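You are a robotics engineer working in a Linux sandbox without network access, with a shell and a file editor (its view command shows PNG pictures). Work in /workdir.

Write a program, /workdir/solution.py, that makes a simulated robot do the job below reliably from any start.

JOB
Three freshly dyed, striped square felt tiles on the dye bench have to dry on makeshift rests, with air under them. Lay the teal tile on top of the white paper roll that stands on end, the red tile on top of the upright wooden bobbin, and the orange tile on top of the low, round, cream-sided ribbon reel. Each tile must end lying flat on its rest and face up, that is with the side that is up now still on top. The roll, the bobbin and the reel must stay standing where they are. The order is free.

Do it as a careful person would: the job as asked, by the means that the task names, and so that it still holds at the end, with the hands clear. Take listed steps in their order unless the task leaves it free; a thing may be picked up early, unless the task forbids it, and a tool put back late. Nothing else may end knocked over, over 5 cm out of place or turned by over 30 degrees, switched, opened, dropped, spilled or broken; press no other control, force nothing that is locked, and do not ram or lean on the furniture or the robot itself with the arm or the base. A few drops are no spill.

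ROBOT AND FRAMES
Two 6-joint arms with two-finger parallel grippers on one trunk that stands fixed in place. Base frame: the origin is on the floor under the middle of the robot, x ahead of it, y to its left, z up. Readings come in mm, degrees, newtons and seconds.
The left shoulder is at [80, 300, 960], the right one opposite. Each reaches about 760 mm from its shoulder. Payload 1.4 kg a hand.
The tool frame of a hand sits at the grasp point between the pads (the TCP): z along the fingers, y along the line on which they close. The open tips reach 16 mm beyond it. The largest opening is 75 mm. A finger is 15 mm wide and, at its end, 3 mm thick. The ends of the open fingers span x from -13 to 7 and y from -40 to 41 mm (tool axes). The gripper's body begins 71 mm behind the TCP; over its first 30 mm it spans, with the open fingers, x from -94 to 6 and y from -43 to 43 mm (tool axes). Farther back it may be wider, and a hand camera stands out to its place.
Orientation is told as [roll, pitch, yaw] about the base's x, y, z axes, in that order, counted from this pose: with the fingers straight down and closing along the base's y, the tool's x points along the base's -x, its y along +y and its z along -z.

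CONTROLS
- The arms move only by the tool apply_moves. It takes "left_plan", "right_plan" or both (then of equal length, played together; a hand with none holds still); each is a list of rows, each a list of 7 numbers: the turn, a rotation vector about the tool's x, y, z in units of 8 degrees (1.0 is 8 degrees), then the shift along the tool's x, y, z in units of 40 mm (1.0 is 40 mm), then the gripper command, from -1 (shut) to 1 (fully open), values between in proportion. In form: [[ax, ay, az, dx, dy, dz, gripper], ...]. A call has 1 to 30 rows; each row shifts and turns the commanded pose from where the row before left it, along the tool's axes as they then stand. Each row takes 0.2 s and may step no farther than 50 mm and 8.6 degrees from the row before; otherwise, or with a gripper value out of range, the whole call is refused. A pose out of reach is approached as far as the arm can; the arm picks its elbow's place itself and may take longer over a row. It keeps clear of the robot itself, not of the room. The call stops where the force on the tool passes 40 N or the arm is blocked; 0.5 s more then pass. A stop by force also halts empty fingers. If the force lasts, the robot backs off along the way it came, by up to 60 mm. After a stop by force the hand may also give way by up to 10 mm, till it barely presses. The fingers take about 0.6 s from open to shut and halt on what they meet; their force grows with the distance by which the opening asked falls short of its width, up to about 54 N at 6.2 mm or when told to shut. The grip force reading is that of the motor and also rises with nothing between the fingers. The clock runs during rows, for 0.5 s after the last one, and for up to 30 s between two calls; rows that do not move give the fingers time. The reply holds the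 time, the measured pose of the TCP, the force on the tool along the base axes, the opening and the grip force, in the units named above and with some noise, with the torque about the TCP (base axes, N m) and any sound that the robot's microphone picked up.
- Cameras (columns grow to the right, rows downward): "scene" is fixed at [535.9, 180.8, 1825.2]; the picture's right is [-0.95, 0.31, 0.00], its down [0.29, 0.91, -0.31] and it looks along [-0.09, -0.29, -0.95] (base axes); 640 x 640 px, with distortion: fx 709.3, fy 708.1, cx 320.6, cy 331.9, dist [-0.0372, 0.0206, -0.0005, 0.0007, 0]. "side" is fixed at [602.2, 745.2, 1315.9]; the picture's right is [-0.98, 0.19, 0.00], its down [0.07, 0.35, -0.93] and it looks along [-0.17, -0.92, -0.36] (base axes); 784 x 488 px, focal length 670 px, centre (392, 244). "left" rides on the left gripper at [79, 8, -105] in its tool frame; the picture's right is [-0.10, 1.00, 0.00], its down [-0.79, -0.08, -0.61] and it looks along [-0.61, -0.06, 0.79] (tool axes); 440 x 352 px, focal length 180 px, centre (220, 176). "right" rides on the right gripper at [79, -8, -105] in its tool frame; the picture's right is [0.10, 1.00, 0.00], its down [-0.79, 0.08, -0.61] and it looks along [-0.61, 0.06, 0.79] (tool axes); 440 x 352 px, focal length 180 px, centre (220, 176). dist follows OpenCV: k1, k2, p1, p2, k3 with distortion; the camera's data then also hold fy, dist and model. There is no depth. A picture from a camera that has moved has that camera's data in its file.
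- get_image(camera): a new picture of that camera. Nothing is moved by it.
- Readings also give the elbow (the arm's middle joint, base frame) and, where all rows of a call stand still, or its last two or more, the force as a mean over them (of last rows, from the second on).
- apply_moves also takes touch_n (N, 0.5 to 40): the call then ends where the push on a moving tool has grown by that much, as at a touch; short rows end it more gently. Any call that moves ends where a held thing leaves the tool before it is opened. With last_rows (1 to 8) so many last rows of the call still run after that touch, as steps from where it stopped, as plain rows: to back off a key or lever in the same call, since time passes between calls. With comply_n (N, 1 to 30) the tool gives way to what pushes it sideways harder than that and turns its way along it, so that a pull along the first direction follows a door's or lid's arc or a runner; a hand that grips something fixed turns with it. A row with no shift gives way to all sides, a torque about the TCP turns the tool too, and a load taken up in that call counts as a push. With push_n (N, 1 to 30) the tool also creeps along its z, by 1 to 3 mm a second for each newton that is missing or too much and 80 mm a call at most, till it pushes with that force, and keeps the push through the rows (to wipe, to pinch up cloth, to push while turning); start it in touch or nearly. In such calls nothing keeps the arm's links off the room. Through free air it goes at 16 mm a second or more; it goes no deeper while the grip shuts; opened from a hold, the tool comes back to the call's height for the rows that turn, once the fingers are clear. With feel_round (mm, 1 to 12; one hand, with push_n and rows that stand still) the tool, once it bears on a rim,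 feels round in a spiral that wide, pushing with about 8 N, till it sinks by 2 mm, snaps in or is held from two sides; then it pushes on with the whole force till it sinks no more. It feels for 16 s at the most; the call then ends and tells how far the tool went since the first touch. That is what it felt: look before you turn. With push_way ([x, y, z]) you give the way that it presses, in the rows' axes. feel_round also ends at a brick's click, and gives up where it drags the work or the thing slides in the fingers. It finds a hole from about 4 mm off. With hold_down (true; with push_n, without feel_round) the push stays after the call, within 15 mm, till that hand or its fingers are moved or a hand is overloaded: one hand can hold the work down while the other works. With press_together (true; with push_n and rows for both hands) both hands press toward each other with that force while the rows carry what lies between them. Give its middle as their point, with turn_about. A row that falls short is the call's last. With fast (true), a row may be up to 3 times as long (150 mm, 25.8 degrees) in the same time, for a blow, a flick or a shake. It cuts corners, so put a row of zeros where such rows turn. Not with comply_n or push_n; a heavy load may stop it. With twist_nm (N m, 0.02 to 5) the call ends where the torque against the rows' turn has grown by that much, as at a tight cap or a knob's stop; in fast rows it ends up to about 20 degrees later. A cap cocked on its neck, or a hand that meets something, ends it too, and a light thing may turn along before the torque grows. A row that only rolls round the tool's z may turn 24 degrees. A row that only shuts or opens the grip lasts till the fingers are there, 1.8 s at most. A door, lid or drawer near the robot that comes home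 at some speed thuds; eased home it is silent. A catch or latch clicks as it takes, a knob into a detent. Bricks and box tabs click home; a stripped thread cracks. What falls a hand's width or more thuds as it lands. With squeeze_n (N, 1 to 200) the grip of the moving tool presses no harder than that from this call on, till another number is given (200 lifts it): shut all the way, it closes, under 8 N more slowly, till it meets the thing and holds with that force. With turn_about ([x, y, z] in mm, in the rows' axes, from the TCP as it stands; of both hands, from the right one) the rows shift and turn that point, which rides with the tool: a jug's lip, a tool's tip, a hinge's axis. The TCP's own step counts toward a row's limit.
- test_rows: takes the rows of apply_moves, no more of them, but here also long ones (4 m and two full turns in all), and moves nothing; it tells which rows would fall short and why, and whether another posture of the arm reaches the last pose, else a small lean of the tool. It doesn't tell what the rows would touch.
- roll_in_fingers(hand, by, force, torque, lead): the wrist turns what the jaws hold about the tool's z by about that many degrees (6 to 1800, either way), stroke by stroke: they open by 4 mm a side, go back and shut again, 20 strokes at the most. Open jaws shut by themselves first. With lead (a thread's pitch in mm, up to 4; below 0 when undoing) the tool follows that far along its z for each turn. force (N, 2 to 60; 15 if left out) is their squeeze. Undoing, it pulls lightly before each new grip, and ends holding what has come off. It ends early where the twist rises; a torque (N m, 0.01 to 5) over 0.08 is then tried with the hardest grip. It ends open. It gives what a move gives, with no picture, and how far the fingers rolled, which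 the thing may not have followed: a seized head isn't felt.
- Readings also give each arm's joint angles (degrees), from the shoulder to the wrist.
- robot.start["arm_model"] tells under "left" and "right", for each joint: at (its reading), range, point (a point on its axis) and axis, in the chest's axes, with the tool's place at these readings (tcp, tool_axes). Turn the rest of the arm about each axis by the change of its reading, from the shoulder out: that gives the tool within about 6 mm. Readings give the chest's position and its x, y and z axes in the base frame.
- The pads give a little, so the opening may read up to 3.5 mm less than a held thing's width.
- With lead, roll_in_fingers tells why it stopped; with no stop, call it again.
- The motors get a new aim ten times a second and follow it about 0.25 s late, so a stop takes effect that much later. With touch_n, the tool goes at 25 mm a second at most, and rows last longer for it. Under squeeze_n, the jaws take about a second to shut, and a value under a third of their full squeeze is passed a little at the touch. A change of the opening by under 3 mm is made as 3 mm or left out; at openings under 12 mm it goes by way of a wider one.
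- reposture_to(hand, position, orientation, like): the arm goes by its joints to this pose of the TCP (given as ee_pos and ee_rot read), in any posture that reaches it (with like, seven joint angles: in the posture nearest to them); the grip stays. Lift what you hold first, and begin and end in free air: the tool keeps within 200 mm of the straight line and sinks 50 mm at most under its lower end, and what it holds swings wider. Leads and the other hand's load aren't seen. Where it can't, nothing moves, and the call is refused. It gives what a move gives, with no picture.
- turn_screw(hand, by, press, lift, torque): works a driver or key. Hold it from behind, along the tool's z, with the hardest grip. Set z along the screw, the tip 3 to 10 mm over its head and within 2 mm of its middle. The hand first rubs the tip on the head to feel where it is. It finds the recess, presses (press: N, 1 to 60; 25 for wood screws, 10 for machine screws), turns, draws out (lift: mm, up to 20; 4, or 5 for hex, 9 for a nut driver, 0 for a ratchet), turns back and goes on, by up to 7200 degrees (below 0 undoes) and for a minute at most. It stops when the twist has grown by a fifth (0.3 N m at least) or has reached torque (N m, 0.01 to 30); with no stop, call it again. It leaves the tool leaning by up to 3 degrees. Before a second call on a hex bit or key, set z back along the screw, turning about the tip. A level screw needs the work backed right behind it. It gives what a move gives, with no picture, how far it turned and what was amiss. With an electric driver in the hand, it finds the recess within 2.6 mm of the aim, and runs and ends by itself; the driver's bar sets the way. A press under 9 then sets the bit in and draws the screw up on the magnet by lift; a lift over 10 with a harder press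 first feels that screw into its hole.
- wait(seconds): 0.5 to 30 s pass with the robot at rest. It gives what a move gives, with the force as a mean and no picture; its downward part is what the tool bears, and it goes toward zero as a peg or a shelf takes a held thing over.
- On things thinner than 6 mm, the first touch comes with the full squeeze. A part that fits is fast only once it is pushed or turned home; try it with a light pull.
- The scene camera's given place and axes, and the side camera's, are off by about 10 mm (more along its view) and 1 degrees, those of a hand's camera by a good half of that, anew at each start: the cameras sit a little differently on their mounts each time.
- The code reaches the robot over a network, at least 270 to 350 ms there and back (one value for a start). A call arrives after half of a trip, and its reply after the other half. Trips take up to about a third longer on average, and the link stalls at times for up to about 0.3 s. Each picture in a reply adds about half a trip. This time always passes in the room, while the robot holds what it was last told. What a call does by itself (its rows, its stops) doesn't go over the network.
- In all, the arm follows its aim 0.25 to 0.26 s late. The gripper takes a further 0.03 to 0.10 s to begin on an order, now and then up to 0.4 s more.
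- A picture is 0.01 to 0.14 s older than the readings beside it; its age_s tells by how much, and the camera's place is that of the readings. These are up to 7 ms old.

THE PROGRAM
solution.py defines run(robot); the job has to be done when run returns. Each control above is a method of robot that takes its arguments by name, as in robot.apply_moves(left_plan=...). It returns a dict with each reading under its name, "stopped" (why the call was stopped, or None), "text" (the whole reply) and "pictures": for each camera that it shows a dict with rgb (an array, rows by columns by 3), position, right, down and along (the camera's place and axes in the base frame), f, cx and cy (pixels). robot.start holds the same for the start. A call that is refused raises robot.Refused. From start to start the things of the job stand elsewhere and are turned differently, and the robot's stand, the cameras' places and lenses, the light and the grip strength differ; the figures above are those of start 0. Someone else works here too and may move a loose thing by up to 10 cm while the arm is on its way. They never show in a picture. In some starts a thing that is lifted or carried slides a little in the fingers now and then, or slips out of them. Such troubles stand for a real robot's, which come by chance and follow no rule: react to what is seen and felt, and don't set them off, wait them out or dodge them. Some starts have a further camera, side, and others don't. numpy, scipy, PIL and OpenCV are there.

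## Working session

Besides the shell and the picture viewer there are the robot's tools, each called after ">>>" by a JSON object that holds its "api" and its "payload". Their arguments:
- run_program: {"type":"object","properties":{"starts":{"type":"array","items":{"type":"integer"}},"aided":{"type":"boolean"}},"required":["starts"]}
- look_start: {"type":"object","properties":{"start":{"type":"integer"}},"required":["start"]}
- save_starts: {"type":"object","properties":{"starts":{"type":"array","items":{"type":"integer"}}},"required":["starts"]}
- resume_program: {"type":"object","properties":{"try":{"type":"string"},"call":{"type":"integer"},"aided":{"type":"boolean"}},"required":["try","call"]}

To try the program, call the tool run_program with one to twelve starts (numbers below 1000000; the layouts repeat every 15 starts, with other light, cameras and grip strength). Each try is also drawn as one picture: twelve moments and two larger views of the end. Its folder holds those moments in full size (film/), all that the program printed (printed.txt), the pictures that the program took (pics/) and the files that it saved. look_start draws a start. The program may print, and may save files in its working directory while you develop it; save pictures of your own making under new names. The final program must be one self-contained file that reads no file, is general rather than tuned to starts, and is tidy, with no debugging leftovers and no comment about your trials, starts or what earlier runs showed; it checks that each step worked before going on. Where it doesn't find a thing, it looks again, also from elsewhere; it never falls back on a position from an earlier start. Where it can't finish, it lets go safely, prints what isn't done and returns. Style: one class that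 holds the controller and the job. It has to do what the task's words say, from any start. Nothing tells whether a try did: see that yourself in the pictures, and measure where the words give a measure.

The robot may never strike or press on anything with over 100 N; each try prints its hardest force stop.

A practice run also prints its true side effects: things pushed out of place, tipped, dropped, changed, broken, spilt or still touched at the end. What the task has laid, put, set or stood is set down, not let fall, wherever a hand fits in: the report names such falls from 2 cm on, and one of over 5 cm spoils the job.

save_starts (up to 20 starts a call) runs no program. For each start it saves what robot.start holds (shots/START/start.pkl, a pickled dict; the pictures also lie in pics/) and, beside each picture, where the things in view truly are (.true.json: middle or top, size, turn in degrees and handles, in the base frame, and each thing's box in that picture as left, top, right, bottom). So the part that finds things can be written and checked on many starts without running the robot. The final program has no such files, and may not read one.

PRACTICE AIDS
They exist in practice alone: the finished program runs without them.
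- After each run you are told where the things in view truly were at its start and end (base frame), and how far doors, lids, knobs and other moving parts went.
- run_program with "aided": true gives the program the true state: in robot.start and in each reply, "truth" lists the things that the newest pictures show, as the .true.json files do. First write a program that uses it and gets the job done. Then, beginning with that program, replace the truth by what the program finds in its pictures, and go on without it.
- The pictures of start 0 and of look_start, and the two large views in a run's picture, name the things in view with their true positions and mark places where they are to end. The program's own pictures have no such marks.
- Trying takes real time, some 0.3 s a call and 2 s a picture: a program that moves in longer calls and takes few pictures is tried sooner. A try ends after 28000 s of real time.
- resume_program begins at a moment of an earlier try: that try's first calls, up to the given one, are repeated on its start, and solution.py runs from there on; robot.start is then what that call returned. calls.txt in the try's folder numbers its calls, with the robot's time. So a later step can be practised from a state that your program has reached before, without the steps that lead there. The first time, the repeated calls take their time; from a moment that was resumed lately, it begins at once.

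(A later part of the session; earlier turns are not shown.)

>>> {"api": "run_program", "payload": {"starts": [200,201,202,203,204,205,206,207,208,209,210,211]}}

```text
start 200: the program ran to its end; ended at 370 s after 164 calls; force stops 0; side effects: none; picture: runs/026_start200/film.png
truly, at the start (base frame, mm): felted coaster middle [490.0, -202.0, 883.0], turned -72.0 degrees; spare till roll middle [606.0, -45.0, 905.0], turned 19.0 degrees; felted coaster middle [475.0, 42.0, 883.0], turned 95.0 degrees; wooden bobbin middle [660.0, 45.0, 915.0], turned 15.0 degrees; felted coaster middle [483.0, 197.0, 883.0], turned 69.0 degrees; ribbon reel middle [679.0, 183.0, 893.0], turned 24.0 degrees; sponge middle [470.0, -450.0, 896.0]; wool skein middle [460.0, 550.0, 900.0], turned 90.0 degrees; indigo vat start key middle [606.0, 375.0, 929.0], slid to -0.0 (shut 0.0, open 6.0); dye bench undyed drawer middle [580.0, 400.0, 743.0], slid to 0.0 (shut 0.0, open 328.0); wool skein middle [525.0, 550.0, 900.0], turned 90.0 degrees; drying cabinet door middle [587.0, -325.0, 1093.0], turned to 0.0 degrees (shut 0.0, open 105.0); dye bench indigo drawer middle [580.0, 400.0, 618.0], slid to 0.0 (shut 0.0, open 328.0); indigo vat power switch middle [605.0, 570.0, 929.0], turned to -12.0 degrees (shut -12.0, open 12.0)
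truly, at the end (base frame, mm): felted coaster middle [606.0, -46.0, 933.0], turned -16.0 degrees; spare till roll middle [606.0, -45.0, 905.0], turned 19.0 degrees; felted coaster middle [660.0, 46.0, 953.0], turned 75.0 degrees; wooden bobbin middle [660.0, 45.0, 915.0], turned 15.0 degrees; felted coaster middle [677.0, 184.0, 909.0], turned 40.0 degrees; ribbon reel middle [678.0, 183.0, 893.0], turned 26.0 degrees; sponge middle [470.0, -450.0, 896.0]; wool skein middle [460.0, 550.0, 900.0], turned 90.0 degrees; wool skein middle [525.0, 550.0, 900.0], turned 90.0 degrees; drying cabinet door middle [587.0, -325.0, 1093.0], turned to 0.0 degrees (shut 0.0, open 105.0); indigo vat start key middle [606.0, 375.0, 929.0], slid to -0.0 (shut 0.0, open 6.0)
truly, parts that move: indigo vat start key slides from 0 (shut) to 6 (open) mm: -0 at the start, -0 to -0 on the way, -0 at the end; dye bench undyed drawer slides from 0 (shut) to 328 (open) mm: 0 at the start, 0 to 0 on the way, 0 at the end; drying cabinet door turns from 0 (shut) to 105 (open) degrees: 0 at the start, 0 to 0 on the way, 0 at the end; dye bench indigo drawer slides from 0 (shut) to 328 (open) mm: 0 at the start, 0 to 0 on the way, 0 at the end; indigo vat power switch turns from -12 (shut) to 12 (open) degrees: -12 at the start, -12 to -12 on the way, -12 at the end; drying cabinet power switch turns from -12 (shut) to 12 (open) degrees: -12 at the start, -12 to -12 on the way, -12 at the end; indigo vat lid turns from 0 (shut) to 95 (open) degrees: -0 at the start, -0 to -0 on the way, -0 at the end; drying cabinet start key slides from 0 (shut) to 6 (open) mm: -0 at the start, -0 to -0 on the way, -0 at the end

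start 201: the program ran to its end; ended at 393 s after 164 calls; force stops 0; side effects: none; picture: runs/026_start201/film.png
truly, at the start (base frame, mm): felted coaster middle [450.0, -312.0, 883.0], turned -104.0 degrees; spare till roll middle [674.0, -224.0, 905.0], turned -80.0 degrees; felted coaster middle [534.0, -137.0, 883.0], turned 115.0 degrees; wooden bobbin middle [592.0, -260.0, 915.0], turned 178.0 degrees; felted coaster middle [473.0, 157.0, 883.0], turned -173.0 degrees; ribbon reel middle [706.0, -20.0, 893.0], turned -15.0 degrees; wool skein middle [460.0, 350.0, 900.0], turned 90.0 degrees; sponge middle [470.0, -650.0, 896.0]; wool skein middle [525.0, 350.0, 900.0], turned 90.0 degrees; indigo vat power switch middle [605.0, 370.0, 929.0], turned to -12.0 degrees (shut -12.0, open 12.0); dye bench undyed drawer middle [580.0, 200.0, 743.0], slid to 0.0 (shut 0.0, open 328.0); indigo vat start key middle [606.0, 175.0, 929.0], slid to -0.0 (shut 0.0, open 6.0); drying cabinet door middle [587.0, -525.0, 1093.0], turned to 0.0 degrees (shut 0.0, open 105.0); dye bench indigo drawer middle [580.0, 200.0, 618.0], slid to 0.0 (shut 0.0, open 328.0); indigo vat middle [720.0, 270.0, 965.0], turned -90.0 degrees
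truly, at the end (base frame, mm): felted coaster middle [676.0, -223.0, 933.0], turned -154.0 degrees; spare till roll middle [674.0, -224.0, 905.0], turned -80.0 degrees; felted coaster middle [591.0, -261.0, 953.0], turned 105.0 degrees; wooden bobbin middle [592.0, -260.0, 915.0], turned 178.0 degrees; felted coaster middle [705.0, -18.0, 909.0], turned 105.0 degrees; ribbon reel middle [706.0, -20.0, 893.0], turned -15.0 degrees; wool skein middle [460.0, 350.0, 900.0], turned 90.0 degrees; wool skein middle [525.0, 350.0, 900.0], turned 90.0 degrees; indigo vat power switch middle [605.0, 370.0, 929.0], turned to -12.0 degrees (shut -12.0, open 12.0); sponge middle [470.0, -650.0, 896.0]
truly, parts that move: indigo vat power switch turns from -12 (shut) to 12 (open) degrees: -12 at the start, -12 to -12 on the way, -12 at the end; dye bench undyed drawer slides from 0 (shut) to 328 (open) mm: 0 at the start, 0 to 0 on the way, 0 at the end; indigo vat start key slides from 0 (shut) to 6 (open) mm: -0 at the start, -0 to -0 on the way, -0 at the end; drying cabinet door turns from 0 (shut) to 105 (open) degrees: 0 at the start, 0 to 0 on the way, 0 at the end; dye bench indigo drawer slides from 0 (shut) to 328 (open) mm: 0 at the start, 0 to 0 on the way, 0 at the end; indigo vat lid turns from 0 (shut) to 95 (open) degrees: -0 at the start, -0 to -0 on the way, -0 at the end; dye bench cochineal drawer slides from 0 (shut) to 328 (open) mm: 0 at the start, 0 to 0 on the way, 0 at the end

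start 202: the program ran to its end; ended at 381 s after 163 calls; force stops 0; side effects: none; picture: runs/026_start202/film.png
truly, at the start (base frame, mm): felted coaster middle [447.0, -214.0, 883.0], turned -176.0 degrees; spare till roll middle [570.0, -100.0, 905.0], turned -78.0 degrees; felted coaster middle [434.0, -26.0, 883.0], turned 27.0 degrees; wooden bobbin middle [613.0, -15.0, 915.0], turned 171.0 degrees; felted coaster middle [499.0, 150.0, 883.0], turned 144.0 degrees; ribbon reel middle [666.0, 188.0, 893.0], turned -169.0 degrees; sponge middle [470.0, -450.0, 896.0]; wool skein middle [460.0, 550.0, 900.0], turned 90.0 degrees; indigo vat start key middle [606.0, 375.0, 929.0], slid to -0.0 (shut 0.0, open 6.0); dye bench undyed drawer middle [580.0, 400.0, 743.0], slid to 0.0 (shut 0.0, open 328.0); wool skein middle [525.0, 550.0, 900.0], turned 90.0 degrees; drying cabinet door middle [587.0, -325.0, 1093.0], turned to 0.0 degrees (shut 0.0, open 105.0); dye bench indigo drawer middle [580.0, 400.0, 618.0], slid to 0.0 (shut 0.0, open 328.0); indigo vat power switch middle [605.0, 570.0, 929.0], turned to -12.0 degrees (shut -12.0, open 12.0)
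truly, at the end (base frame, mm): felted coaster middle [568.0, -99.0, 933.0], turned -90.0 degrees; spare till roll middle [570.0, -100.0, 905.0], turned -79.0 degrees; felted coaster middle [613.0, -16.0, 953.0], turned 13.0 degrees; wooden bobbin middle [613.0, -15.0, 915.0], turned 171.0 degrees; felted coaster middle [667.0, 188.0, 909.0], turned 128.0 degrees; ribbon reel middle [666.0, 188.0, 893.0], turned -169.0 degrees; sponge middle [470.0, -450.0, 896.0]; wool skein middle [460.0, 550.0, 900.0], turned 90.0 degrees; wool skein middle [525.0, 550.0, 900.0], turned 90.0 degrees; drying cabinet door middle [587.0, -325.0, 1093.0], turned to 0.0 degrees (shut 0.0, open 105.0); indigo vat start key middle [606.0, 375.0, 929.0], slid to -0.0 (shut 0.0, open 6.0)
truly, parts that move: indigo vat start key slides from 0 (shut) to 6 (open) mm: -0 at the start, -0 to -0 on the way, -0 at the end; dye bench undyed drawer slides from 0 (shut) to 328 (open) mm: 0 at the start, 0 to 0 on the way, 0 at the end; drying cabinet door turns from 0 (shut) to 105 (open) degrees: 0 at the start, 0 to 0 on the way, 0 at the end; dye bench indigo drawer slides from 0 (shut) to 328 (open) mm: 0 at the start, 0 to 0 on the way, 0 at the end; indigo vat power switch turns from -12 (shut) to 12 (open) degrees: -12 at the start, -12 to -12 on the way, -12 at the end; drying cabinet power switch turns from -12 (shut) to 12 (open) degrees: -12 at the start, -12 to -12 on the way, -12 at the end; indigo vat lid turns from 0 (shut) to 95 (open) degrees: -0 at the start, -0 to -0 on the way, -0 at the end; drying cabinet start key slides from 0 (shut) to 6 (open) mm: -0 at the start, -0 to -0 on the way, -0 at the end

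start 203: the program ran to its end; ended at 389 s after 162 calls; force stops 0; side effects: none; picture: runs/026_start203/film.png
truly, at the start (base frame, mm): felted coaster middle [439.0, -290.0, 883.0], turned -71.0 degrees; spare till roll middle [633.0, -178.0, 905.0], turned -108.0 degrees; felted coaster middle [479.0, -73.0, 883.0], turned 51.0 degrees; wooden bobbin middle [596.0, -25.0, 915.0], turned 178.0 degrees; felted coaster middle [392.0, 259.0, 883.0], turned -179.0 degrees; ribbon reel middle [641.0, 102.0, 893.0], turned 45.0 degrees; sponge middle [420.0, -550.0, 896.0]; wool skein middle [410.0, 450.0, 900.0], turned 90.0 degrees; wool skein middle [475.0, 450.0, 900.0], turned 90.0 degrees; indigo vat start key middle [556.0, 275.0, 929.0], slid to -0.0 (shut 0.0, open 6.0); dye bench undyed drawer middle [530.0, 300.0, 743.0], slid to 0.0 (shut 0.0, open 328.0); indigo vat power switch middle [555.0, 470.0, 929.0], turned to -12.0 degrees (shut -12.0, open 12.0); dye bench indigo drawer middle [530.0, 300.0, 618.0], slid to 0.0 (shut 0.0, open 328.0); drying cabinet door middle [537.0, -425.0, 1093.0], turned to 0.0 degrees (shut 0.0, open 105.0); indigo vat middle [670.0, 370.0, 965.0], turned -90.0 degrees; indigo vat lid middle [699.0, 370.0, 1057.0], turned to -0.0 degrees (shut 0.0, open 95.0)
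truly, at the end (base frame, mm): felted coaster middle [632.0, -179.0, 933.0], turned -110.0 degrees; spare till roll middle [633.0, -178.0, 905.0], turned -108.0 degrees; felted coaster middle [597.0, -25.0, 953.0], turned 83.0 degrees; wooden bobbin middle [596.0, -25.0, 915.0], turned 178.0 degrees; felted coaster middle [640.0, 102.0, 909.0], turned 133.0 degrees; wool skein middle [410.0, 450.0, 900.0], turned 90.0 degrees; wool skein middle [475.0, 450.0, 900.0], turned 90.0 degrees; sponge middle [420.0, -550.0, 896.0]; drying cabinet door middle [537.0, -425.0, 1093.0], turned to 0.0 degrees (shut 0.0, open 105.0); indigo vat start key middle [556.0, 275.0, 929.0], slid to -0.0 (shut 0.0, open 6.0); indigo vat power switch middle [555.0, 470.0, 929.0], turned to -12.0 degrees (shut -12.0, open 12.0); dye bench undyed drawer middle [530.0, 300.0, 743.0], slid to 0.0 (shut 0.0, open 328.0)
truly, parts that move: indigo vat start key slides from 0 (shut) to 6 (open) mm: -0 at the start, -0 to -0 on the way, -0 at the end; dye bench undyed drawer slides from 0 (shut) to 328 (open) mm: 0 at the start, 0 to 0 on the way, 0 at the end; indigo vat power switch turns from -12 (shut) to 12 (open) degrees: -12 at the start, -12 to -12 on the way, -12 at the end; dye bench indigo drawer slides from 0 (shut) to 328 (open) mm: 0 at the start, 0 to 0 on the way, 0 at the end; drying cabinet door turns from 0 (shut) to 105 (open) degrees: 0 at the start, 0 to 0 on the way, 0 at the end; indigo vat lid turns from 0 (shut) to 95 (open) degrees: -0 at the start, -0 to -0 on the way, -0 at the end; drying cabinet start key slides from 0 (shut) to 6 (open) mm: -0 at the start, -0 to -0 on the way, -0 at the end; drying cabinet power switch turns from -12 (shut) to 12 (open) degrees: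 -12 at the start, -12 to -12 on the way, -12 at the end

start 204: the program ran to its end; ended at 388 s after 160 calls; force stops 0; side effects: none; picture: runs/026_start204/film.png
truly, at the start (base frame, mm): felted coaster middle [509.0, -292.0, 883.0], turned 4.0 degrees; spare till roll middle [690.0, -191.0, 905.0], turned -19.0 degrees; felted coaster middle [497.0, -45.0, 883.0], turned -58.0 degrees; wooden bobbin middle [671.0, -36.0, 915.0], turned -126.0 degrees; felted coaster middle [439.0, 170.0, 883.0], turned -135.0 degrees; ribbon reel middle [629.0, 121.0, 893.0], turned -31.0 degrees; wool skein middle [460.0, 450.0, 900.0], turned 90.0 degrees; wool skein middle [525.0, 450.0, 900.0], turned 90.0 degrees; sponge middle [470.0, -550.0, 896.0]; indigo vat start key middle [606.0, 275.0, 929.0], slid to -0.0 (shut 0.0, open 6.0); dye bench undyed drawer middle [580.0, 300.0, 743.0], slid to 0.0 (shut 0.0, open 328.0); indigo vat power switch middle [605.0, 470.0, 929.0], turned to -12.0 degrees (shut -12.0, open 12.0); drying cabinet door middle [587.0, -425.0, 1093.0], turned to 0.0 degrees (shut 0.0, open 105.0); dye bench indigo drawer middle [580.0, 300.0, 618.0], slid to 0.0 (shut 0.0, open 328.0); indigo vat middle [720.0, 370.0, 965.0], turned -90.0 degrees
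truly, at the end (base frame, mm): felted coaster middle [689.0, -188.0, 933.0], turned -1.0 degrees; spare till roll middle [690.0, -191.0, 905.0], turned -19.0 degrees; felted coaster middle [668.0, -35.0, 953.0], turned -9.0 degrees; wooden bobbin middle [671.0, -36.0, 915.0], turned -126.0 degrees; felted coaster middle [630.0, 121.0, 909.0], turned -159.0 degrees; ribbon reel middle [629.0, 121.0, 893.0], turned -31.0 degrees; wool skein middle [460.0, 450.0, 900.0], turned 90.0 degrees; sponge middle [470.0, -550.0, 896.0]; wool skein middle [525.0, 450.0, 900.0], turned 90.0 degrees; drying cabinet door middle [587.0, -425.0, 1093.0], turned to 0.0 degrees (shut 0.0, open 105.0); indigo vat start key middle [606.0, 275.0, 929.0], slid to -0.0 (shut 0.0, open 6.0)
truly, parts that move: indigo vat start key slides from 0 (shut) to 6 (open) mm: -0 at the start, -0 to -0 on the way, -0 at the end; dye bench undyed drawer slides from 0 (shut) to 328 (open) mm: 0 at the start, 0 to 0 on the way, 0 at the end; indigo vat power switch turns from -12 (shut) to 12 (open) degrees: -12 at the start, -12 to -12 on the way, -12 at the end; drying cabinet door turns from 0 (shut) to 105 (open) degrees: 0 at the start, 0 to 0 on the way, 0 at the end; dye bench indigo drawer slides from 0 (shut) to 328 (open) mm: 0 at the start, 0 to 0 on the way, 0 at the end; indigo vat lid turns from 0 (shut) to 95 (open) degrees: -0 at the start, -0 to -0 on the way, -0 at the end; drying cabinet power switch turns from -12 (shut) to 12 (open) degrees: -12 at the start, -12 to -12 on the way, -12 at the end; drying cabinet start key slides from 0 (shut) to 6 (open) mm: -0 at the start, -0 to -0 on the way, -0 at the end

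start 205: the program ran to its end; ended at 370 s after 159 calls; force stops 0; side effects: none; picture: runs/026_start205/film.png
truly, at the start (base frame, mm): felted coaster middle [434.0, -134.0, 883.0], turned -22.0 degrees; spare till roll middle [575.0, -120.0, 905.0], turned 90.0 degrees; felted coaster middle [450.0, 9.0, 883.0], turned 2.0 degrees; wooden bobbin middle [590.0, -5.0, 915.0], turned 44.0 degrees; felted coaster middle [393.0, 241.0, 883.0], turned 52.0 degrees; ribbon reel middle [599.0, 187.0, 893.0], turned -176.0 degrees; wool skein middle [410.0, 500.0, 900.0], turned 90.0 degrees; sponge middle [420.0, -500.0, 896.0]; indigo vat start key middle [556.0, 325.0, 929.0], slid to -0.0 (shut 0.0, open 6.0); wool skein middle [475.0, 500.0, 900.0], turned 90.0 degrees; dye bench undyed drawer middle [530.0, 350.0, 743.0], slid to 0.0 (shut 0.0, open 328.0); drying cabinet door middle [537.0, -375.0, 1093.0], turned to 0.0 degrees (shut 0.0, open 105.0); indigo vat power switch middle [555.0, 520.0, 929.0], turned to -12.0 degrees (shut -12.0, open 12.0); dye bench indigo drawer middle [530.0, 350.0, 618.0], slid to 0.0 (shut 0.0, open 328.0); indigo vat middle [670.0, 420.0, 965.0], turned -90.0 degrees; indigo vat lid middle [699.0, 420.0, 1057.0], turned to -0.0 degrees (shut 0.0, open 95.0)
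truly, at the end (base frame, mm): felted coaster middle [573.0, -119.0, 933.0], turned 11.0 degrees; spare till roll middle [575.0, -120.0, 905.0], turned 90.0 degrees; felted coaster middle [589.0, -5.0, 953.0], turned 17.0 degrees; wooden bobbin middle [590.0, -5.0, 915.0], turned 44.0 degrees; felted coaster middle [598.0, 187.0, 909.0], turned -5.0 degrees; ribbon reel middle [599.0, 187.0, 893.0], turned -176.0 degrees; wool skein middle [410.0, 500.0, 900.0], turned 90.0 degrees; sponge middle [420.0, -500.0, 896.0]; wool skein middle [475.0, 500.0, 900.0], turned 90.0 degrees; drying cabinet door middle [537.0, -375.0, 1093.0], turned to 0.0 degrees (shut 0.0, open 105.0); indigo vat start key middle [556.0, 325.0, 929.0], slid to -0.0 (shut 0.0, open 6.0); indigo vat power switch middle [555.0, 520.0, 929.0], turned to -12.0 degrees (shut -12.0, open 12.0)
truly, parts that move: indigo vat start key slides from 0 (shut) to 6 (open) mm: -0 at the start, -0 to -0 on the way, -0 at the end; dye bench undyed drawer slides from 0 (shut) to 328 (open) mm: 0 at the start, 0 to 0 on the way, 0 at the end; drying cabinet door turns from 0 (shut) to 105 (open) degrees: 0 at the start, 0 to 0 on the way, 0 at the end; indigo vat power switch turns from -12 (shut) to 12 (open) degrees: -12 at the start, -12 to -12 on the way, -12 at the end; dye bench indigo drawer slides from 0 (shut) to 328 (open) mm: 0 at the start, 0 to 0 on the way, 0 at the end; indigo vat lid turns from 0 (shut) to 95 (open) degrees: -0 at the start, -0 to -0 on the way, -0 at the end; drying cabinet start key slides from 0 (shut) to 6 (open) mm: -0 at the start, -0 to -0 on the way, -0 at the end; drying cabinet power switch turns from -12 (shut) to 12 (open) degrees: -12 at the start, -12 to -12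 on the way, -12 at the end

start 206: the program ran to its end; ended at 395 s after 159 calls; force stops 0; side effects: none; picture: runs/026_start206/film.png
truly, at the start (base frame, mm): felted coaster middle [416.0, -280.0, 883.0], turned 15.0 degrees; spare till roll middle [569.0, -176.0, 905.0], turned -145.0 degrees; felted coaster middle [389.0, -30.0, 883.0], turned 100.0 degrees; wooden bobbin middle [588.0, -57.0, 915.0], turned 179.0 degrees; felted coaster middle [373.0, 160.0, 883.0], turned 91.0 degrees; ribbon reel middle [629.0, 127.0, 893.0], turned 149.0 degrees; sponge middle [420.0, -550.0, 896.0]; wool skein middle [410.0, 450.0, 900.0], turned 90.0 degrees; wool skein middle [475.0, 450.0, 900.0], turned 90.0 degrees; indigo vat start key middle [556.0, 275.0, 929.0], slid to -0.0 (shut 0.0, open 6.0); dye bench undyed drawer middle [530.0, 300.0, 743.0], slid to 0.0 (shut 0.0, open 328.0); indigo vat power switch middle [555.0, 470.0, 929.0], turned to -12.0 degrees (shut -12.0, open 12.0); drying cabinet door middle [537.0, -425.0, 1093.0], turned to 0.0 degrees (shut 0.0, open 105.0); dye bench indigo drawer middle [530.0, 300.0, 618.0], slid to 0.0 (shut 0.0, open 328.0); indigo vat middle [670.0, 370.0, 965.0], turned -90.0 degrees; indigo vat lid middle [699.0, 370.0, 1057.0], turned to -0.0 degrees (shut 0.0, open 95.0)
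truly, at the end (base frame, mm): felted coaster middle [569.0, -174.0, 933.0], turned 91.0 degrees; spare till roll middle [569.0, -176.0, 905.0], turned -146.0 degrees; felted coaster middle [588.0, -57.0, 953.0], turned 162.0 degrees; wooden bobbin middle [588.0, -57.0, 915.0], turned 179.0 degrees; felted coaster middle [629.0, 125.0, 909.0], turned 77.0 degrees; ribbon reel middle [629.0, 127.0, 893.0], turned 149.0 degrees; wool skein middle [410.0, 450.0, 900.0], turned 90.0 degrees; wool skein middle [475.0, 450.0, 900.0], turned 90.0 degrees; sponge middle [420.0, -550.0, 896.0]; drying cabinet door middle [537.0, -425.0, 1093.0], turned to 0.0 degrees (shut 0.0, open 105.0); indigo vat start key middle [556.0, 275.0, 929.0], slid to -0.0 (shut 0.0, open 6.0); indigo vat power switch middle [555.0, 470.0, 929.0], turned to -12.0 degrees (shut -12.0, open 12.0); dye bench undyed drawer middle [530.0, 300.0, 743.0], slid to 0.0 (shut 0.0, open 328.0)
truly, parts that move: indigo vat start key slides from 0 (shut) to 6 (open) mm: -0 at the start, -0 to -0 on the way, -0 at the end; dye bench undyed drawer slides from 0 (shut) to 328 (open) mm: 0 at the start, 0 to 0 on the way, 0 at the end; indigo vat power switch turns from -12 (shut) to 12 (open) degrees: -12 at the start, -12 to -12 on the way, -12 at the end; drying cabinet door turns from 0 (shut) to 105 (open) degrees: 0 at the start, 0 to 0 on the way, 0 at the end; dye bench indigo drawer slides from 0 (shut) to 328 (open) mm: 0 at the start, 0 to 0 on the way, 0 at the end; indigo vat lid turns from 0 (shut) to 95 (open) degrees: -0 at the start, -0 to -0 on the way, -0 at the end; drying cabinet power switch turns from -12 (shut) to 12 (open) degrees: -12 at the start, -12 to -12 on the way, -12 at the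 end

start 207: the program ran to its end; ended at 375 s after 148 calls; force stops 0; side effects: none; picture: runs/026_start207/film.png
truly, at the start (base frame, mm): felted coaster middle [468.0, -229.0, 883.0], turned 54.0 degrees; spare till roll middle [626.0, -122.0, 905.0], turned -160.0 degrees; felted coaster middle [446.0, -35.0, 883.0], turned 178.0 degrees; wooden bobbin middle [640.0, 23.0, 915.0], turned 137.0 degrees; felted coaster middle [460.0, 248.0, 883.0], turned -93.0 degrees; ribbon reel middle [657.0, 220.0, 893.0], turned 101.0 degrees; wool skein middle [460.0, 500.0, 900.0], turned 90.0 degrees; sponge middle [470.0, -500.0, 896.0]; wool skein middle [525.0, 500.0, 900.0], turned 90.0 degrees; indigo vat start key middle [606.0, 325.0, 929.0], slid to -0.0 (shut 0.0, open 6.0); dye bench undyed drawer middle [580.0, 350.0, 743.0], slid to 0.0 (shut 0.0, open 328.0); drying cabinet door middle [587.0, -375.0, 1093.0], turned to 0.0 degrees (shut 0.0, open 105.0); indigo vat power switch middle [605.0, 520.0, 929.0], turned to -12.0 degrees (shut -12.0, open 12.0); dye bench indigo drawer middle [580.0, 350.0, 618.0], slid to 0.0 (shut 0.0, open 328.0); indigo vat middle [720.0, 420.0, 965.0], turned -90.0 degrees
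truly, at the end (base frame, mm): felted coaster middle [626.0, -124.0, 933.0], turned 93.0 degrees; spare till roll middle [626.0, -122.0, 905.0], turned -160.0 degrees; felted coaster middle [632.0, 19.0, 953.0], turned -180.0 degrees; wooden bobbin middle [640.0, 23.0, 915.0], turned 137.0 degrees; felted coaster middle [655.0, 220.0, 909.0], turned -106.0 degrees; ribbon reel middle [657.0, 220.0, 893.0], turned 101.0 degrees; wool skein middle [460.0, 500.0, 900.0], turned 90.0 degrees; sponge middle [470.0, -500.0, 896.0]; wool skein middle [525.0, 500.0, 900.0], turned 90.0 degrees; drying cabinet door middle [587.0, -375.0, 1093.0], turned to 0.0 degrees (shut 0.0, open 105.0); indigo vat start key middle [606.0, 325.0, 929.0], slid to -0.0 (shut 0.0, open 6.0)
truly, parts that move: indigo vat start key slides from 0 (shut) to 6 (open) mm: -0 at the start, -0 to -0 on the way, -0 at the end; dye bench undyed drawer slides from 0 (shut) to 328 (open) mm: 0 at the start, 0 to 0 on the way, 0 at the end; drying cabinet door turns from 0 (shut) to 105 (open) degrees: 0 at the start, 0 to 0 on the way, 0 at the end; indigo vat power switch turns from -12 (shut) to 12 (open) degrees: -12 at the start, -12 to -12 on the way, -12 at the end; dye bench indigo drawer slides from 0 (shut) to 328 (open) mm: 0 at the start, 0 to 0 on the way, 0 at the end; indigo vat lid turns from 0 (shut) to 95 (open) degrees: -0 at the start, -0 to -0 on the way, -0 at the end; drying cabinet start key slides from 0 (shut) to 6 (open) mm: -0 at the start, -0 to -0 on the way, -0 at the end; drying cabinet power switch turns from -12 (shut) to 12 (open) degrees: -12 at the start, -12 to -12 on the way, -12 at the end

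start 208: the program ran to its end; ended at 394 s after 155 calls; force stops 0; side effects: none; picture: runs/026_start208/film.png
truly, at the start (base frame, mm): felted coaster middle [427.0, -244.0, 883.0], turned -92.0 degrees; spare till roll middle [617.0, -147.0, 905.0], turned -39.0 degrees; felted coaster middle [493.0, -56.0, 883.0], turned -130.0 degrees; wooden bobbin middle [690.0, -155.0, 915.0], turned -96.0 degrees; felted coaster middle [471.0, 224.0, 883.0], turned -6.0 degrees; ribbon reel middle [686.0, 67.0, 893.0], turned 146.0 degrees; wool skein middle [460.0, 450.0, 900.0], turned 90.0 degrees; wool skein middle [525.0, 450.0, 900.0], turned 90.0 degrees; sponge middle [470.0, -550.0, 896.0]; indigo vat start key middle [606.0, 275.0, 929.0], slid to -0.0 (shut 0.0, open 6.0); dye bench undyed drawer middle [580.0, 300.0, 743.0], slid to 0.0 (shut 0.0, open 328.0); indigo vat power switch middle [605.0, 470.0, 929.0], turned to -12.0 degrees (shut -12.0, open 12.0); drying cabinet door middle [587.0, -425.0, 1093.0], turned to 0.0 degrees (shut 0.0, open 105.0); dye bench indigo drawer middle [580.0, 300.0, 618.0], slid to 0.0 (shut 0.0, open 328.0); indigo vat middle [720.0, 370.0, 965.0], turned -90.0 degrees
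truly, at the end (base frame, mm): felted coaster middle [607.0, -146.0, 933.0], turned -96.0 degrees; spare till roll middle [617.0, -147.0, 905.0], turned -39.0 degrees; felted coaster middle [693.0, -153.0, 953.0], turned 150.0 degrees; wooden bobbin middle [690.0, -155.0, 915.0], turned -96.0 degrees; felted coaster middle [684.0, 68.0, 909.0], turned -78.0 degrees; ribbon reel middle [686.0, 67.0, 893.0], turned 146.0 degrees; wool skein middle [460.0, 450.0, 900.0], turned 90.0 degrees; sponge middle [470.0, -550.0, 896.0]; wool skein middle [525.0, 450.0, 900.0], turned 90.0 degrees; drying cabinet door middle [587.0, -425.0, 1093.0], turned to 0.0 degrees (shut 0.0, open 105.0); indigo vat start key middle [606.0, 275.0, 929.0], slid to -0.0 (shut 0.0, open 6.0)
truly, parts that move: indigo vat start key slides from 0 (shut) to 6 (open) mm: -0 at the start, -0 to -0 on the way, -0 at the end; dye bench undyed drawer slides from 0 (shut) to 328 (open) mm: 0 at the start, 0 to 0 on the way, 0 at the end; indigo vat power switch turns from -12 (shut) to 12 (open) degrees: -12 at the start, -12 to -12 on the way, -12 at the end; drying cabinet door turns from 0 (shut) to 105 (open) degrees: 0 at the start, 0 to 0 on the way, 0 at the end; dye bench indigo drawer slides from 0 (shut) to 328 (open) mm: 0 at the start, 0 to 0 on the way, 0 at the end; indigo vat lid turns from 0 (shut) to 95 (open) degrees: -0 at the start, -0 to -0 on the way, -0 at the end; dye bench cochineal drawer slides from 0 (shut) to 328 (open) mm: 0 at the start, 0 to 0 on the way, 0 at the end; drying cabinet power switch turns from -12 (shut) to 12 (open) degrees: -12 at the start, -12 to -12 on the way, -12 at the end

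start 209: the program ran to its end; ended at 365 s after 153 calls; force stops 0; side effects: none; picture: runs/026_start209/film.png
truly, at the start (base frame, mm): felted coaster middle [483.0, -322.0, 883.0], turned -34.0 degrees; spare till roll middle [667.0, -83.0, 905.0], turned 117.0 degrees; felted coaster middle [442.0, 39.0, 883.0], turned -170.0 degrees; wooden bobbin middle [591.0, 37.0, 915.0], turned -56.0 degrees; felted coaster middle [455.0, 254.0, 883.0], turned 62.0 degrees; ribbon reel middle [675.0, 175.0, 893.0], turned 80.0 degrees; wool skein middle [460.0, 500.0, 900.0], turned 90.0 degrees; sponge middle [470.0, -500.0, 896.0]; wool skein middle [525.0, 500.0, 900.0], turned 90.0 degrees; indigo vat start key middle [606.0, 325.0, 929.0], slid to -0.0 (shut 0.0, open 6.0); dye bench undyed drawer middle [580.0, 350.0, 743.0], slid to 0.0 (shut 0.0, open 328.0); drying cabinet door middle [587.0, -375.0, 1093.0], turned to 0.0 degrees (shut 0.0, open 105.0); indigo vat power switch middle [605.0, 520.0, 929.0], turned to -12.0 degrees (shut -12.0, open 12.0); dye bench indigo drawer middle [580.0, 350.0, 618.0], slid to 0.0 (shut 0.0, open 328.0); indigo vat middle [720.0, 420.0, 965.0], turned -90.0 degrees
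truly, at the end (base frame, mm): felted coaster middle [666.0, -83.0, 933.0], turned -65.0 degrees; spare till roll middle [667.0, -83.0, 905.0], turned 117.0 degrees; felted coaster middle [590.0, 37.0, 953.0], turned -155.0 degrees; wooden bobbin middle [591.0, 37.0, 915.0], turned -56.0 degrees; felted coaster middle [675.0, 174.0, 909.0], turned 26.0 degrees; ribbon reel middle [675.0, 175.0, 893.0], turned 80.0 degrees; wool skein middle [460.0, 500.0, 900.0], turned 90.0 degrees; sponge middle [470.0, -500.0, 896.0]; wool skein middle [525.0, 500.0, 900.0], turned 90.0 degrees; drying cabinet door middle [587.0, -375.0, 1093.0], turned to 0.0 degrees (shut 0.0, open 105.0); indigo vat start key middle [606.0, 325.0, 929.0], slid to -0.0 (shut 0.0, open 6.0)
truly, parts that move: indigo vat start key slides from 0 (shut) to 6 (open) mm: -0 at the start, -0 to -0 on the way, -0 at the end; dye bench undyed drawer slides from 0 (shut) to 328 (open) mm: 0 at the start, 0 to 0 on the way, 0 at the end; drying cabinet door turns from 0 (shut) to 105 (open) degrees: 0 at the start, 0 to 0 on the way, 0 at the end; indigo vat power switch turns from -12 (shut) to 12 (open) degrees: -12 at the start, -12 to -12 on the way, -12 at the end; dye bench indigo drawer slides from 0 (shut) to 328 (open) mm: 0 at the start, 0 to 0 on the way, 0 at the end; indigo vat lid turns from 0 (shut) to 95 (open) degrees: -0 at the start, -0 to -0 on the way, -0 at the end; drying cabinet start key slides from 0 (shut) to 6 (open) mm: -0 at the start, -0 to -0 on the way, -0 at the end; drying cabinet power switch turns from -12 (shut) to 12 (open) degrees: -12 at the start, -12 to -12 on the way, -12 at the end

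start 210: the program ran to its end; ended at 345 s after 150 calls; force stops 0; side effects: none; picture: runs/026_start210/film.png
truly, at the start (base frame, mm): felted coaster middle [450.0, -217.0, 883.0], turned -99.0 degrees; spare till roll middle [693.0, -109.0, 905.0], turned 25.0 degrees; felted coaster middle [437.0, -53.0, 883.0], turned -100.0 degrees; wooden bobbin middle [613.0, -121.0, 915.0], turned -160.0 degrees; felted coaster middle [443.0, 116.0, 883.0], turned 133.0 degrees; ribbon reel middle [594.0, 90.0, 893.0], turned -145.0 degrees; wool skein middle [460.0, 450.0, 900.0], turned 90.0 degrees; wool skein middle [525.0, 450.0, 900.0], turned 90.0 degrees; sponge middle [470.0, -550.0, 896.0]; indigo vat start key middle [606.0, 275.0, 929.0], slid to -0.0 (shut 0.0, open 6.0); dye bench undyed drawer middle [580.0, 300.0, 743.0], slid to 0.0 (shut 0.0, open 328.0); indigo vat power switch middle [605.0, 470.0, 929.0], turned to -12.0 degrees (shut -12.0, open 12.0); drying cabinet door middle [587.0, -425.0, 1093.0], turned to 0.0 degrees (shut 0.0, open 105.0); dye bench indigo drawer middle [580.0, 300.0, 618.0], slid to 0.0 (shut 0.0, open 328.0); indigo vat middle [720.0, 370.0, 965.0], turned -90.0 degrees
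truly, at the end (base frame, mm): felted coaster middle [693.0, -108.0, 933.0], turned -171.0 degrees; spare till roll middle [693.0, -109.0, 905.0], turned 24.0 degrees; felted coaster middle [611.0, -123.0, 953.0], turned -92.0 degrees; wooden bobbin middle [613.0, -121.0, 915.0], turned -160.0 degrees; felted coaster middle [593.0, 91.0, 909.0], turned 111.0 degrees; ribbon reel middle [594.0, 90.0, 893.0], turned -145.0 degrees; sponge middle [470.0, -550.0, 896.0]; drying cabinet door middle [587.0, -425.0, 1093.0], turned to 0.0 degrees (shut 0.0, open 105.0); indigo vat start key middle [606.0, 275.0, 929.0], slid to -0.0 (shut 0.0, open 6.0)
truly, parts that move: indigo vat start key slides from 0 (shut) to 6 (open) mm: -0 at the start, -0 to -0 on the way, -0 at the end; dye bench undyed drawer slides from 0 (shut) to 328 (open) mm: 0 at the start, 0 to 0 on the way, 0 at the end; indigo vat power switch turns from -12 (shut) to 12 (open) degrees: -12 at the start, -12 to -12 on the way, -12 at the end; drying cabinet door turns from 0 (shut) to 105 (open) degrees: 0 at the start, 0 to 0 on the way, 0 at the end; dye bench indigo drawer slides from 0 (shut) to 328 (open) mm: 0 at the start, 0 to 0 on the way, 0 at the end; indigo vat lid turns from 0 (shut) to 95 (open) degrees: -0 at the start, -0 to -0 on the way, -0 at the end

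start 211: the program ran to its end; ended at 389 s after 163 calls; force stops 0; side effects: none; picture: runs/026_start211/film.png
truly, at the start (base frame, mm): felted coaster middle [506.0, -342.0, 883.0], turned -35.0 degrees; spare till roll middle [678.0, -84.0, 905.0], turned 15.0 degrees; felted coaster middle [442.0, -34.0, 883.0], turned -140.0 degrees; wooden bobbin middle [615.0, 50.0, 915.0], turned 131.0 degrees; felted coaster middle [465.0, 167.0, 883.0], turned 57.0 degrees; ribbon reel middle [640.0, 159.0, 893.0], turned -59.0 degrees; sponge middle [470.0, -550.0, 896.0]; wool skein middle [460.0, 450.0, 900.0], turned 90.0 degrees; wool skein middle [525.0, 450.0, 900.0], turned 90.0 degrees; indigo vat start key middle [606.0, 275.0, 929.0], slid to -0.0 (shut 0.0, open 6.0); dye bench undyed drawer middle [580.0, 300.0, 743.0], slid to 0.0 (shut 0.0, open 328.0); indigo vat power switch middle [605.0, 470.0, 929.0], turned to -12.0 degrees (shut -12.0, open 12.0); drying cabinet door middle [587.0, -425.0, 1093.0], turned to 0.0 degrees (shut 0.0, open 105.0); dye bench indigo drawer middle [580.0, 300.0, 618.0], slid to 0.0 (shut 0.0, open 328.0); indigo vat middle [720.0, 370.0, 965.0], turned -90.0 degrees
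truly, at the end (base frame, mm): felted coaster middle [676.0, -85.0, 933.0], turned 12.0 degrees; spare till roll middle [678.0, -84.0, 905.0], turned 15.0 degrees; felted coaster middle [615.0, 50.0, 953.0], turned -78.0 degrees; wooden bobbin middle [615.0, 50.0, 915.0], turned 131.0 degrees; felted coaster middle [640.0, 158.0, 909.0], turned 85.0 degrees; ribbon reel middle [640.0, 159.0, 893.0], turned -59.0 degrees; wool skein middle [460.0, 450.0, 900.0], turned 90.0 degrees; sponge middle [470.0, -550.0, 896.0]; wool skein middle [525.0, 450.0, 900.0], turned 90.0 degrees; drying cabinet door middle [587.0, -425.0, 1093.0], turned to 0.0 degrees (shut 0.0, open 105.0); indigo vat start key middle [606.0, 275.0, 929.0], slid to -0.0 (shut 0.0, open 6.0); indigo vat power switch middle [605.0, 470.0, 929.0], turned to -12.0 degrees (shut -12.0, open 12.0)
truly, parts that move: indigo vat start key slides from 0 (shut) to 6 (open) mm: -0 at the start, -0 to -0 on the way, -0 at the end; dye bench undyed drawer slides from 0 (shut) to 328 (open) mm: 0 at the start, 0 to 0 on the way, 0 at the end; indigo vat power switch turns from -12 (shut) to 12 (open) degrees: -12 at the start, -12 to -12 on the way, -12 at the end; drying cabinet door turns from 0 (shut) to 105 (open) degrees: 0 at the start, 0 to 0 on the way, 0 at the end; dye bench indigo drawer slides from 0 (shut) to 328 (open) mm: 0 at the start, 0 to 0 on the way, 0 at the end; indigo vat lid turns from 0 (shut) to 95 (open) degrees: -0 at the start, -0 to -0 on the way, -0 at the end; drying cabinet power switch turns from -12 (shut) to 12 (open) degrees: -12 at the start, -12 to -12 on the way, -12 at the end
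```

View /workdir/runs/026_start207/film.png

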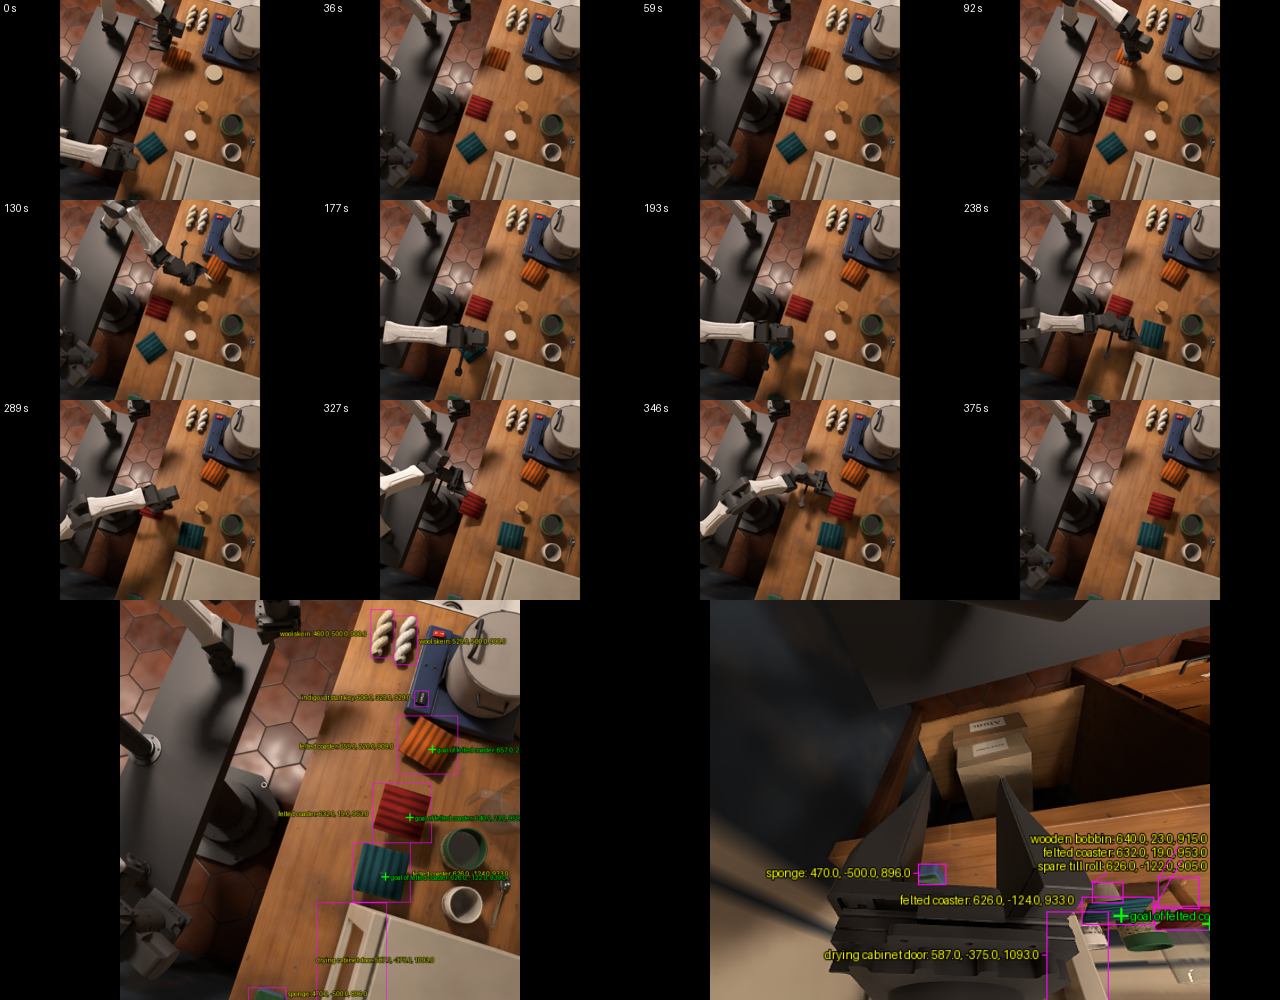

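```bash
cd /workdir; ls runs/026_start207/film runs/026_start203/film; ls runs/026_start207/pics | tail -4
```

```text
runs/026_start203/film:
00_0s.png
01_25s.png
02_72s.png
03_107s.png
04_131s.png
05_182s.png
06_217s.png
07_267s.png
08_307s.png
09_336s.png
10_364s.png
11_389s.png

runs/026_start207/film:
00_0s.png
01_36s.png
02_59s.png
03_92s.png
04_130s.png
05_177s.png
06_193s.png
07_238s.png
08_289s.png
09_327s.png
10_346s.png
11_375s.png
164_right.json
164_right.png
167_scene.json
167_scene.png
```

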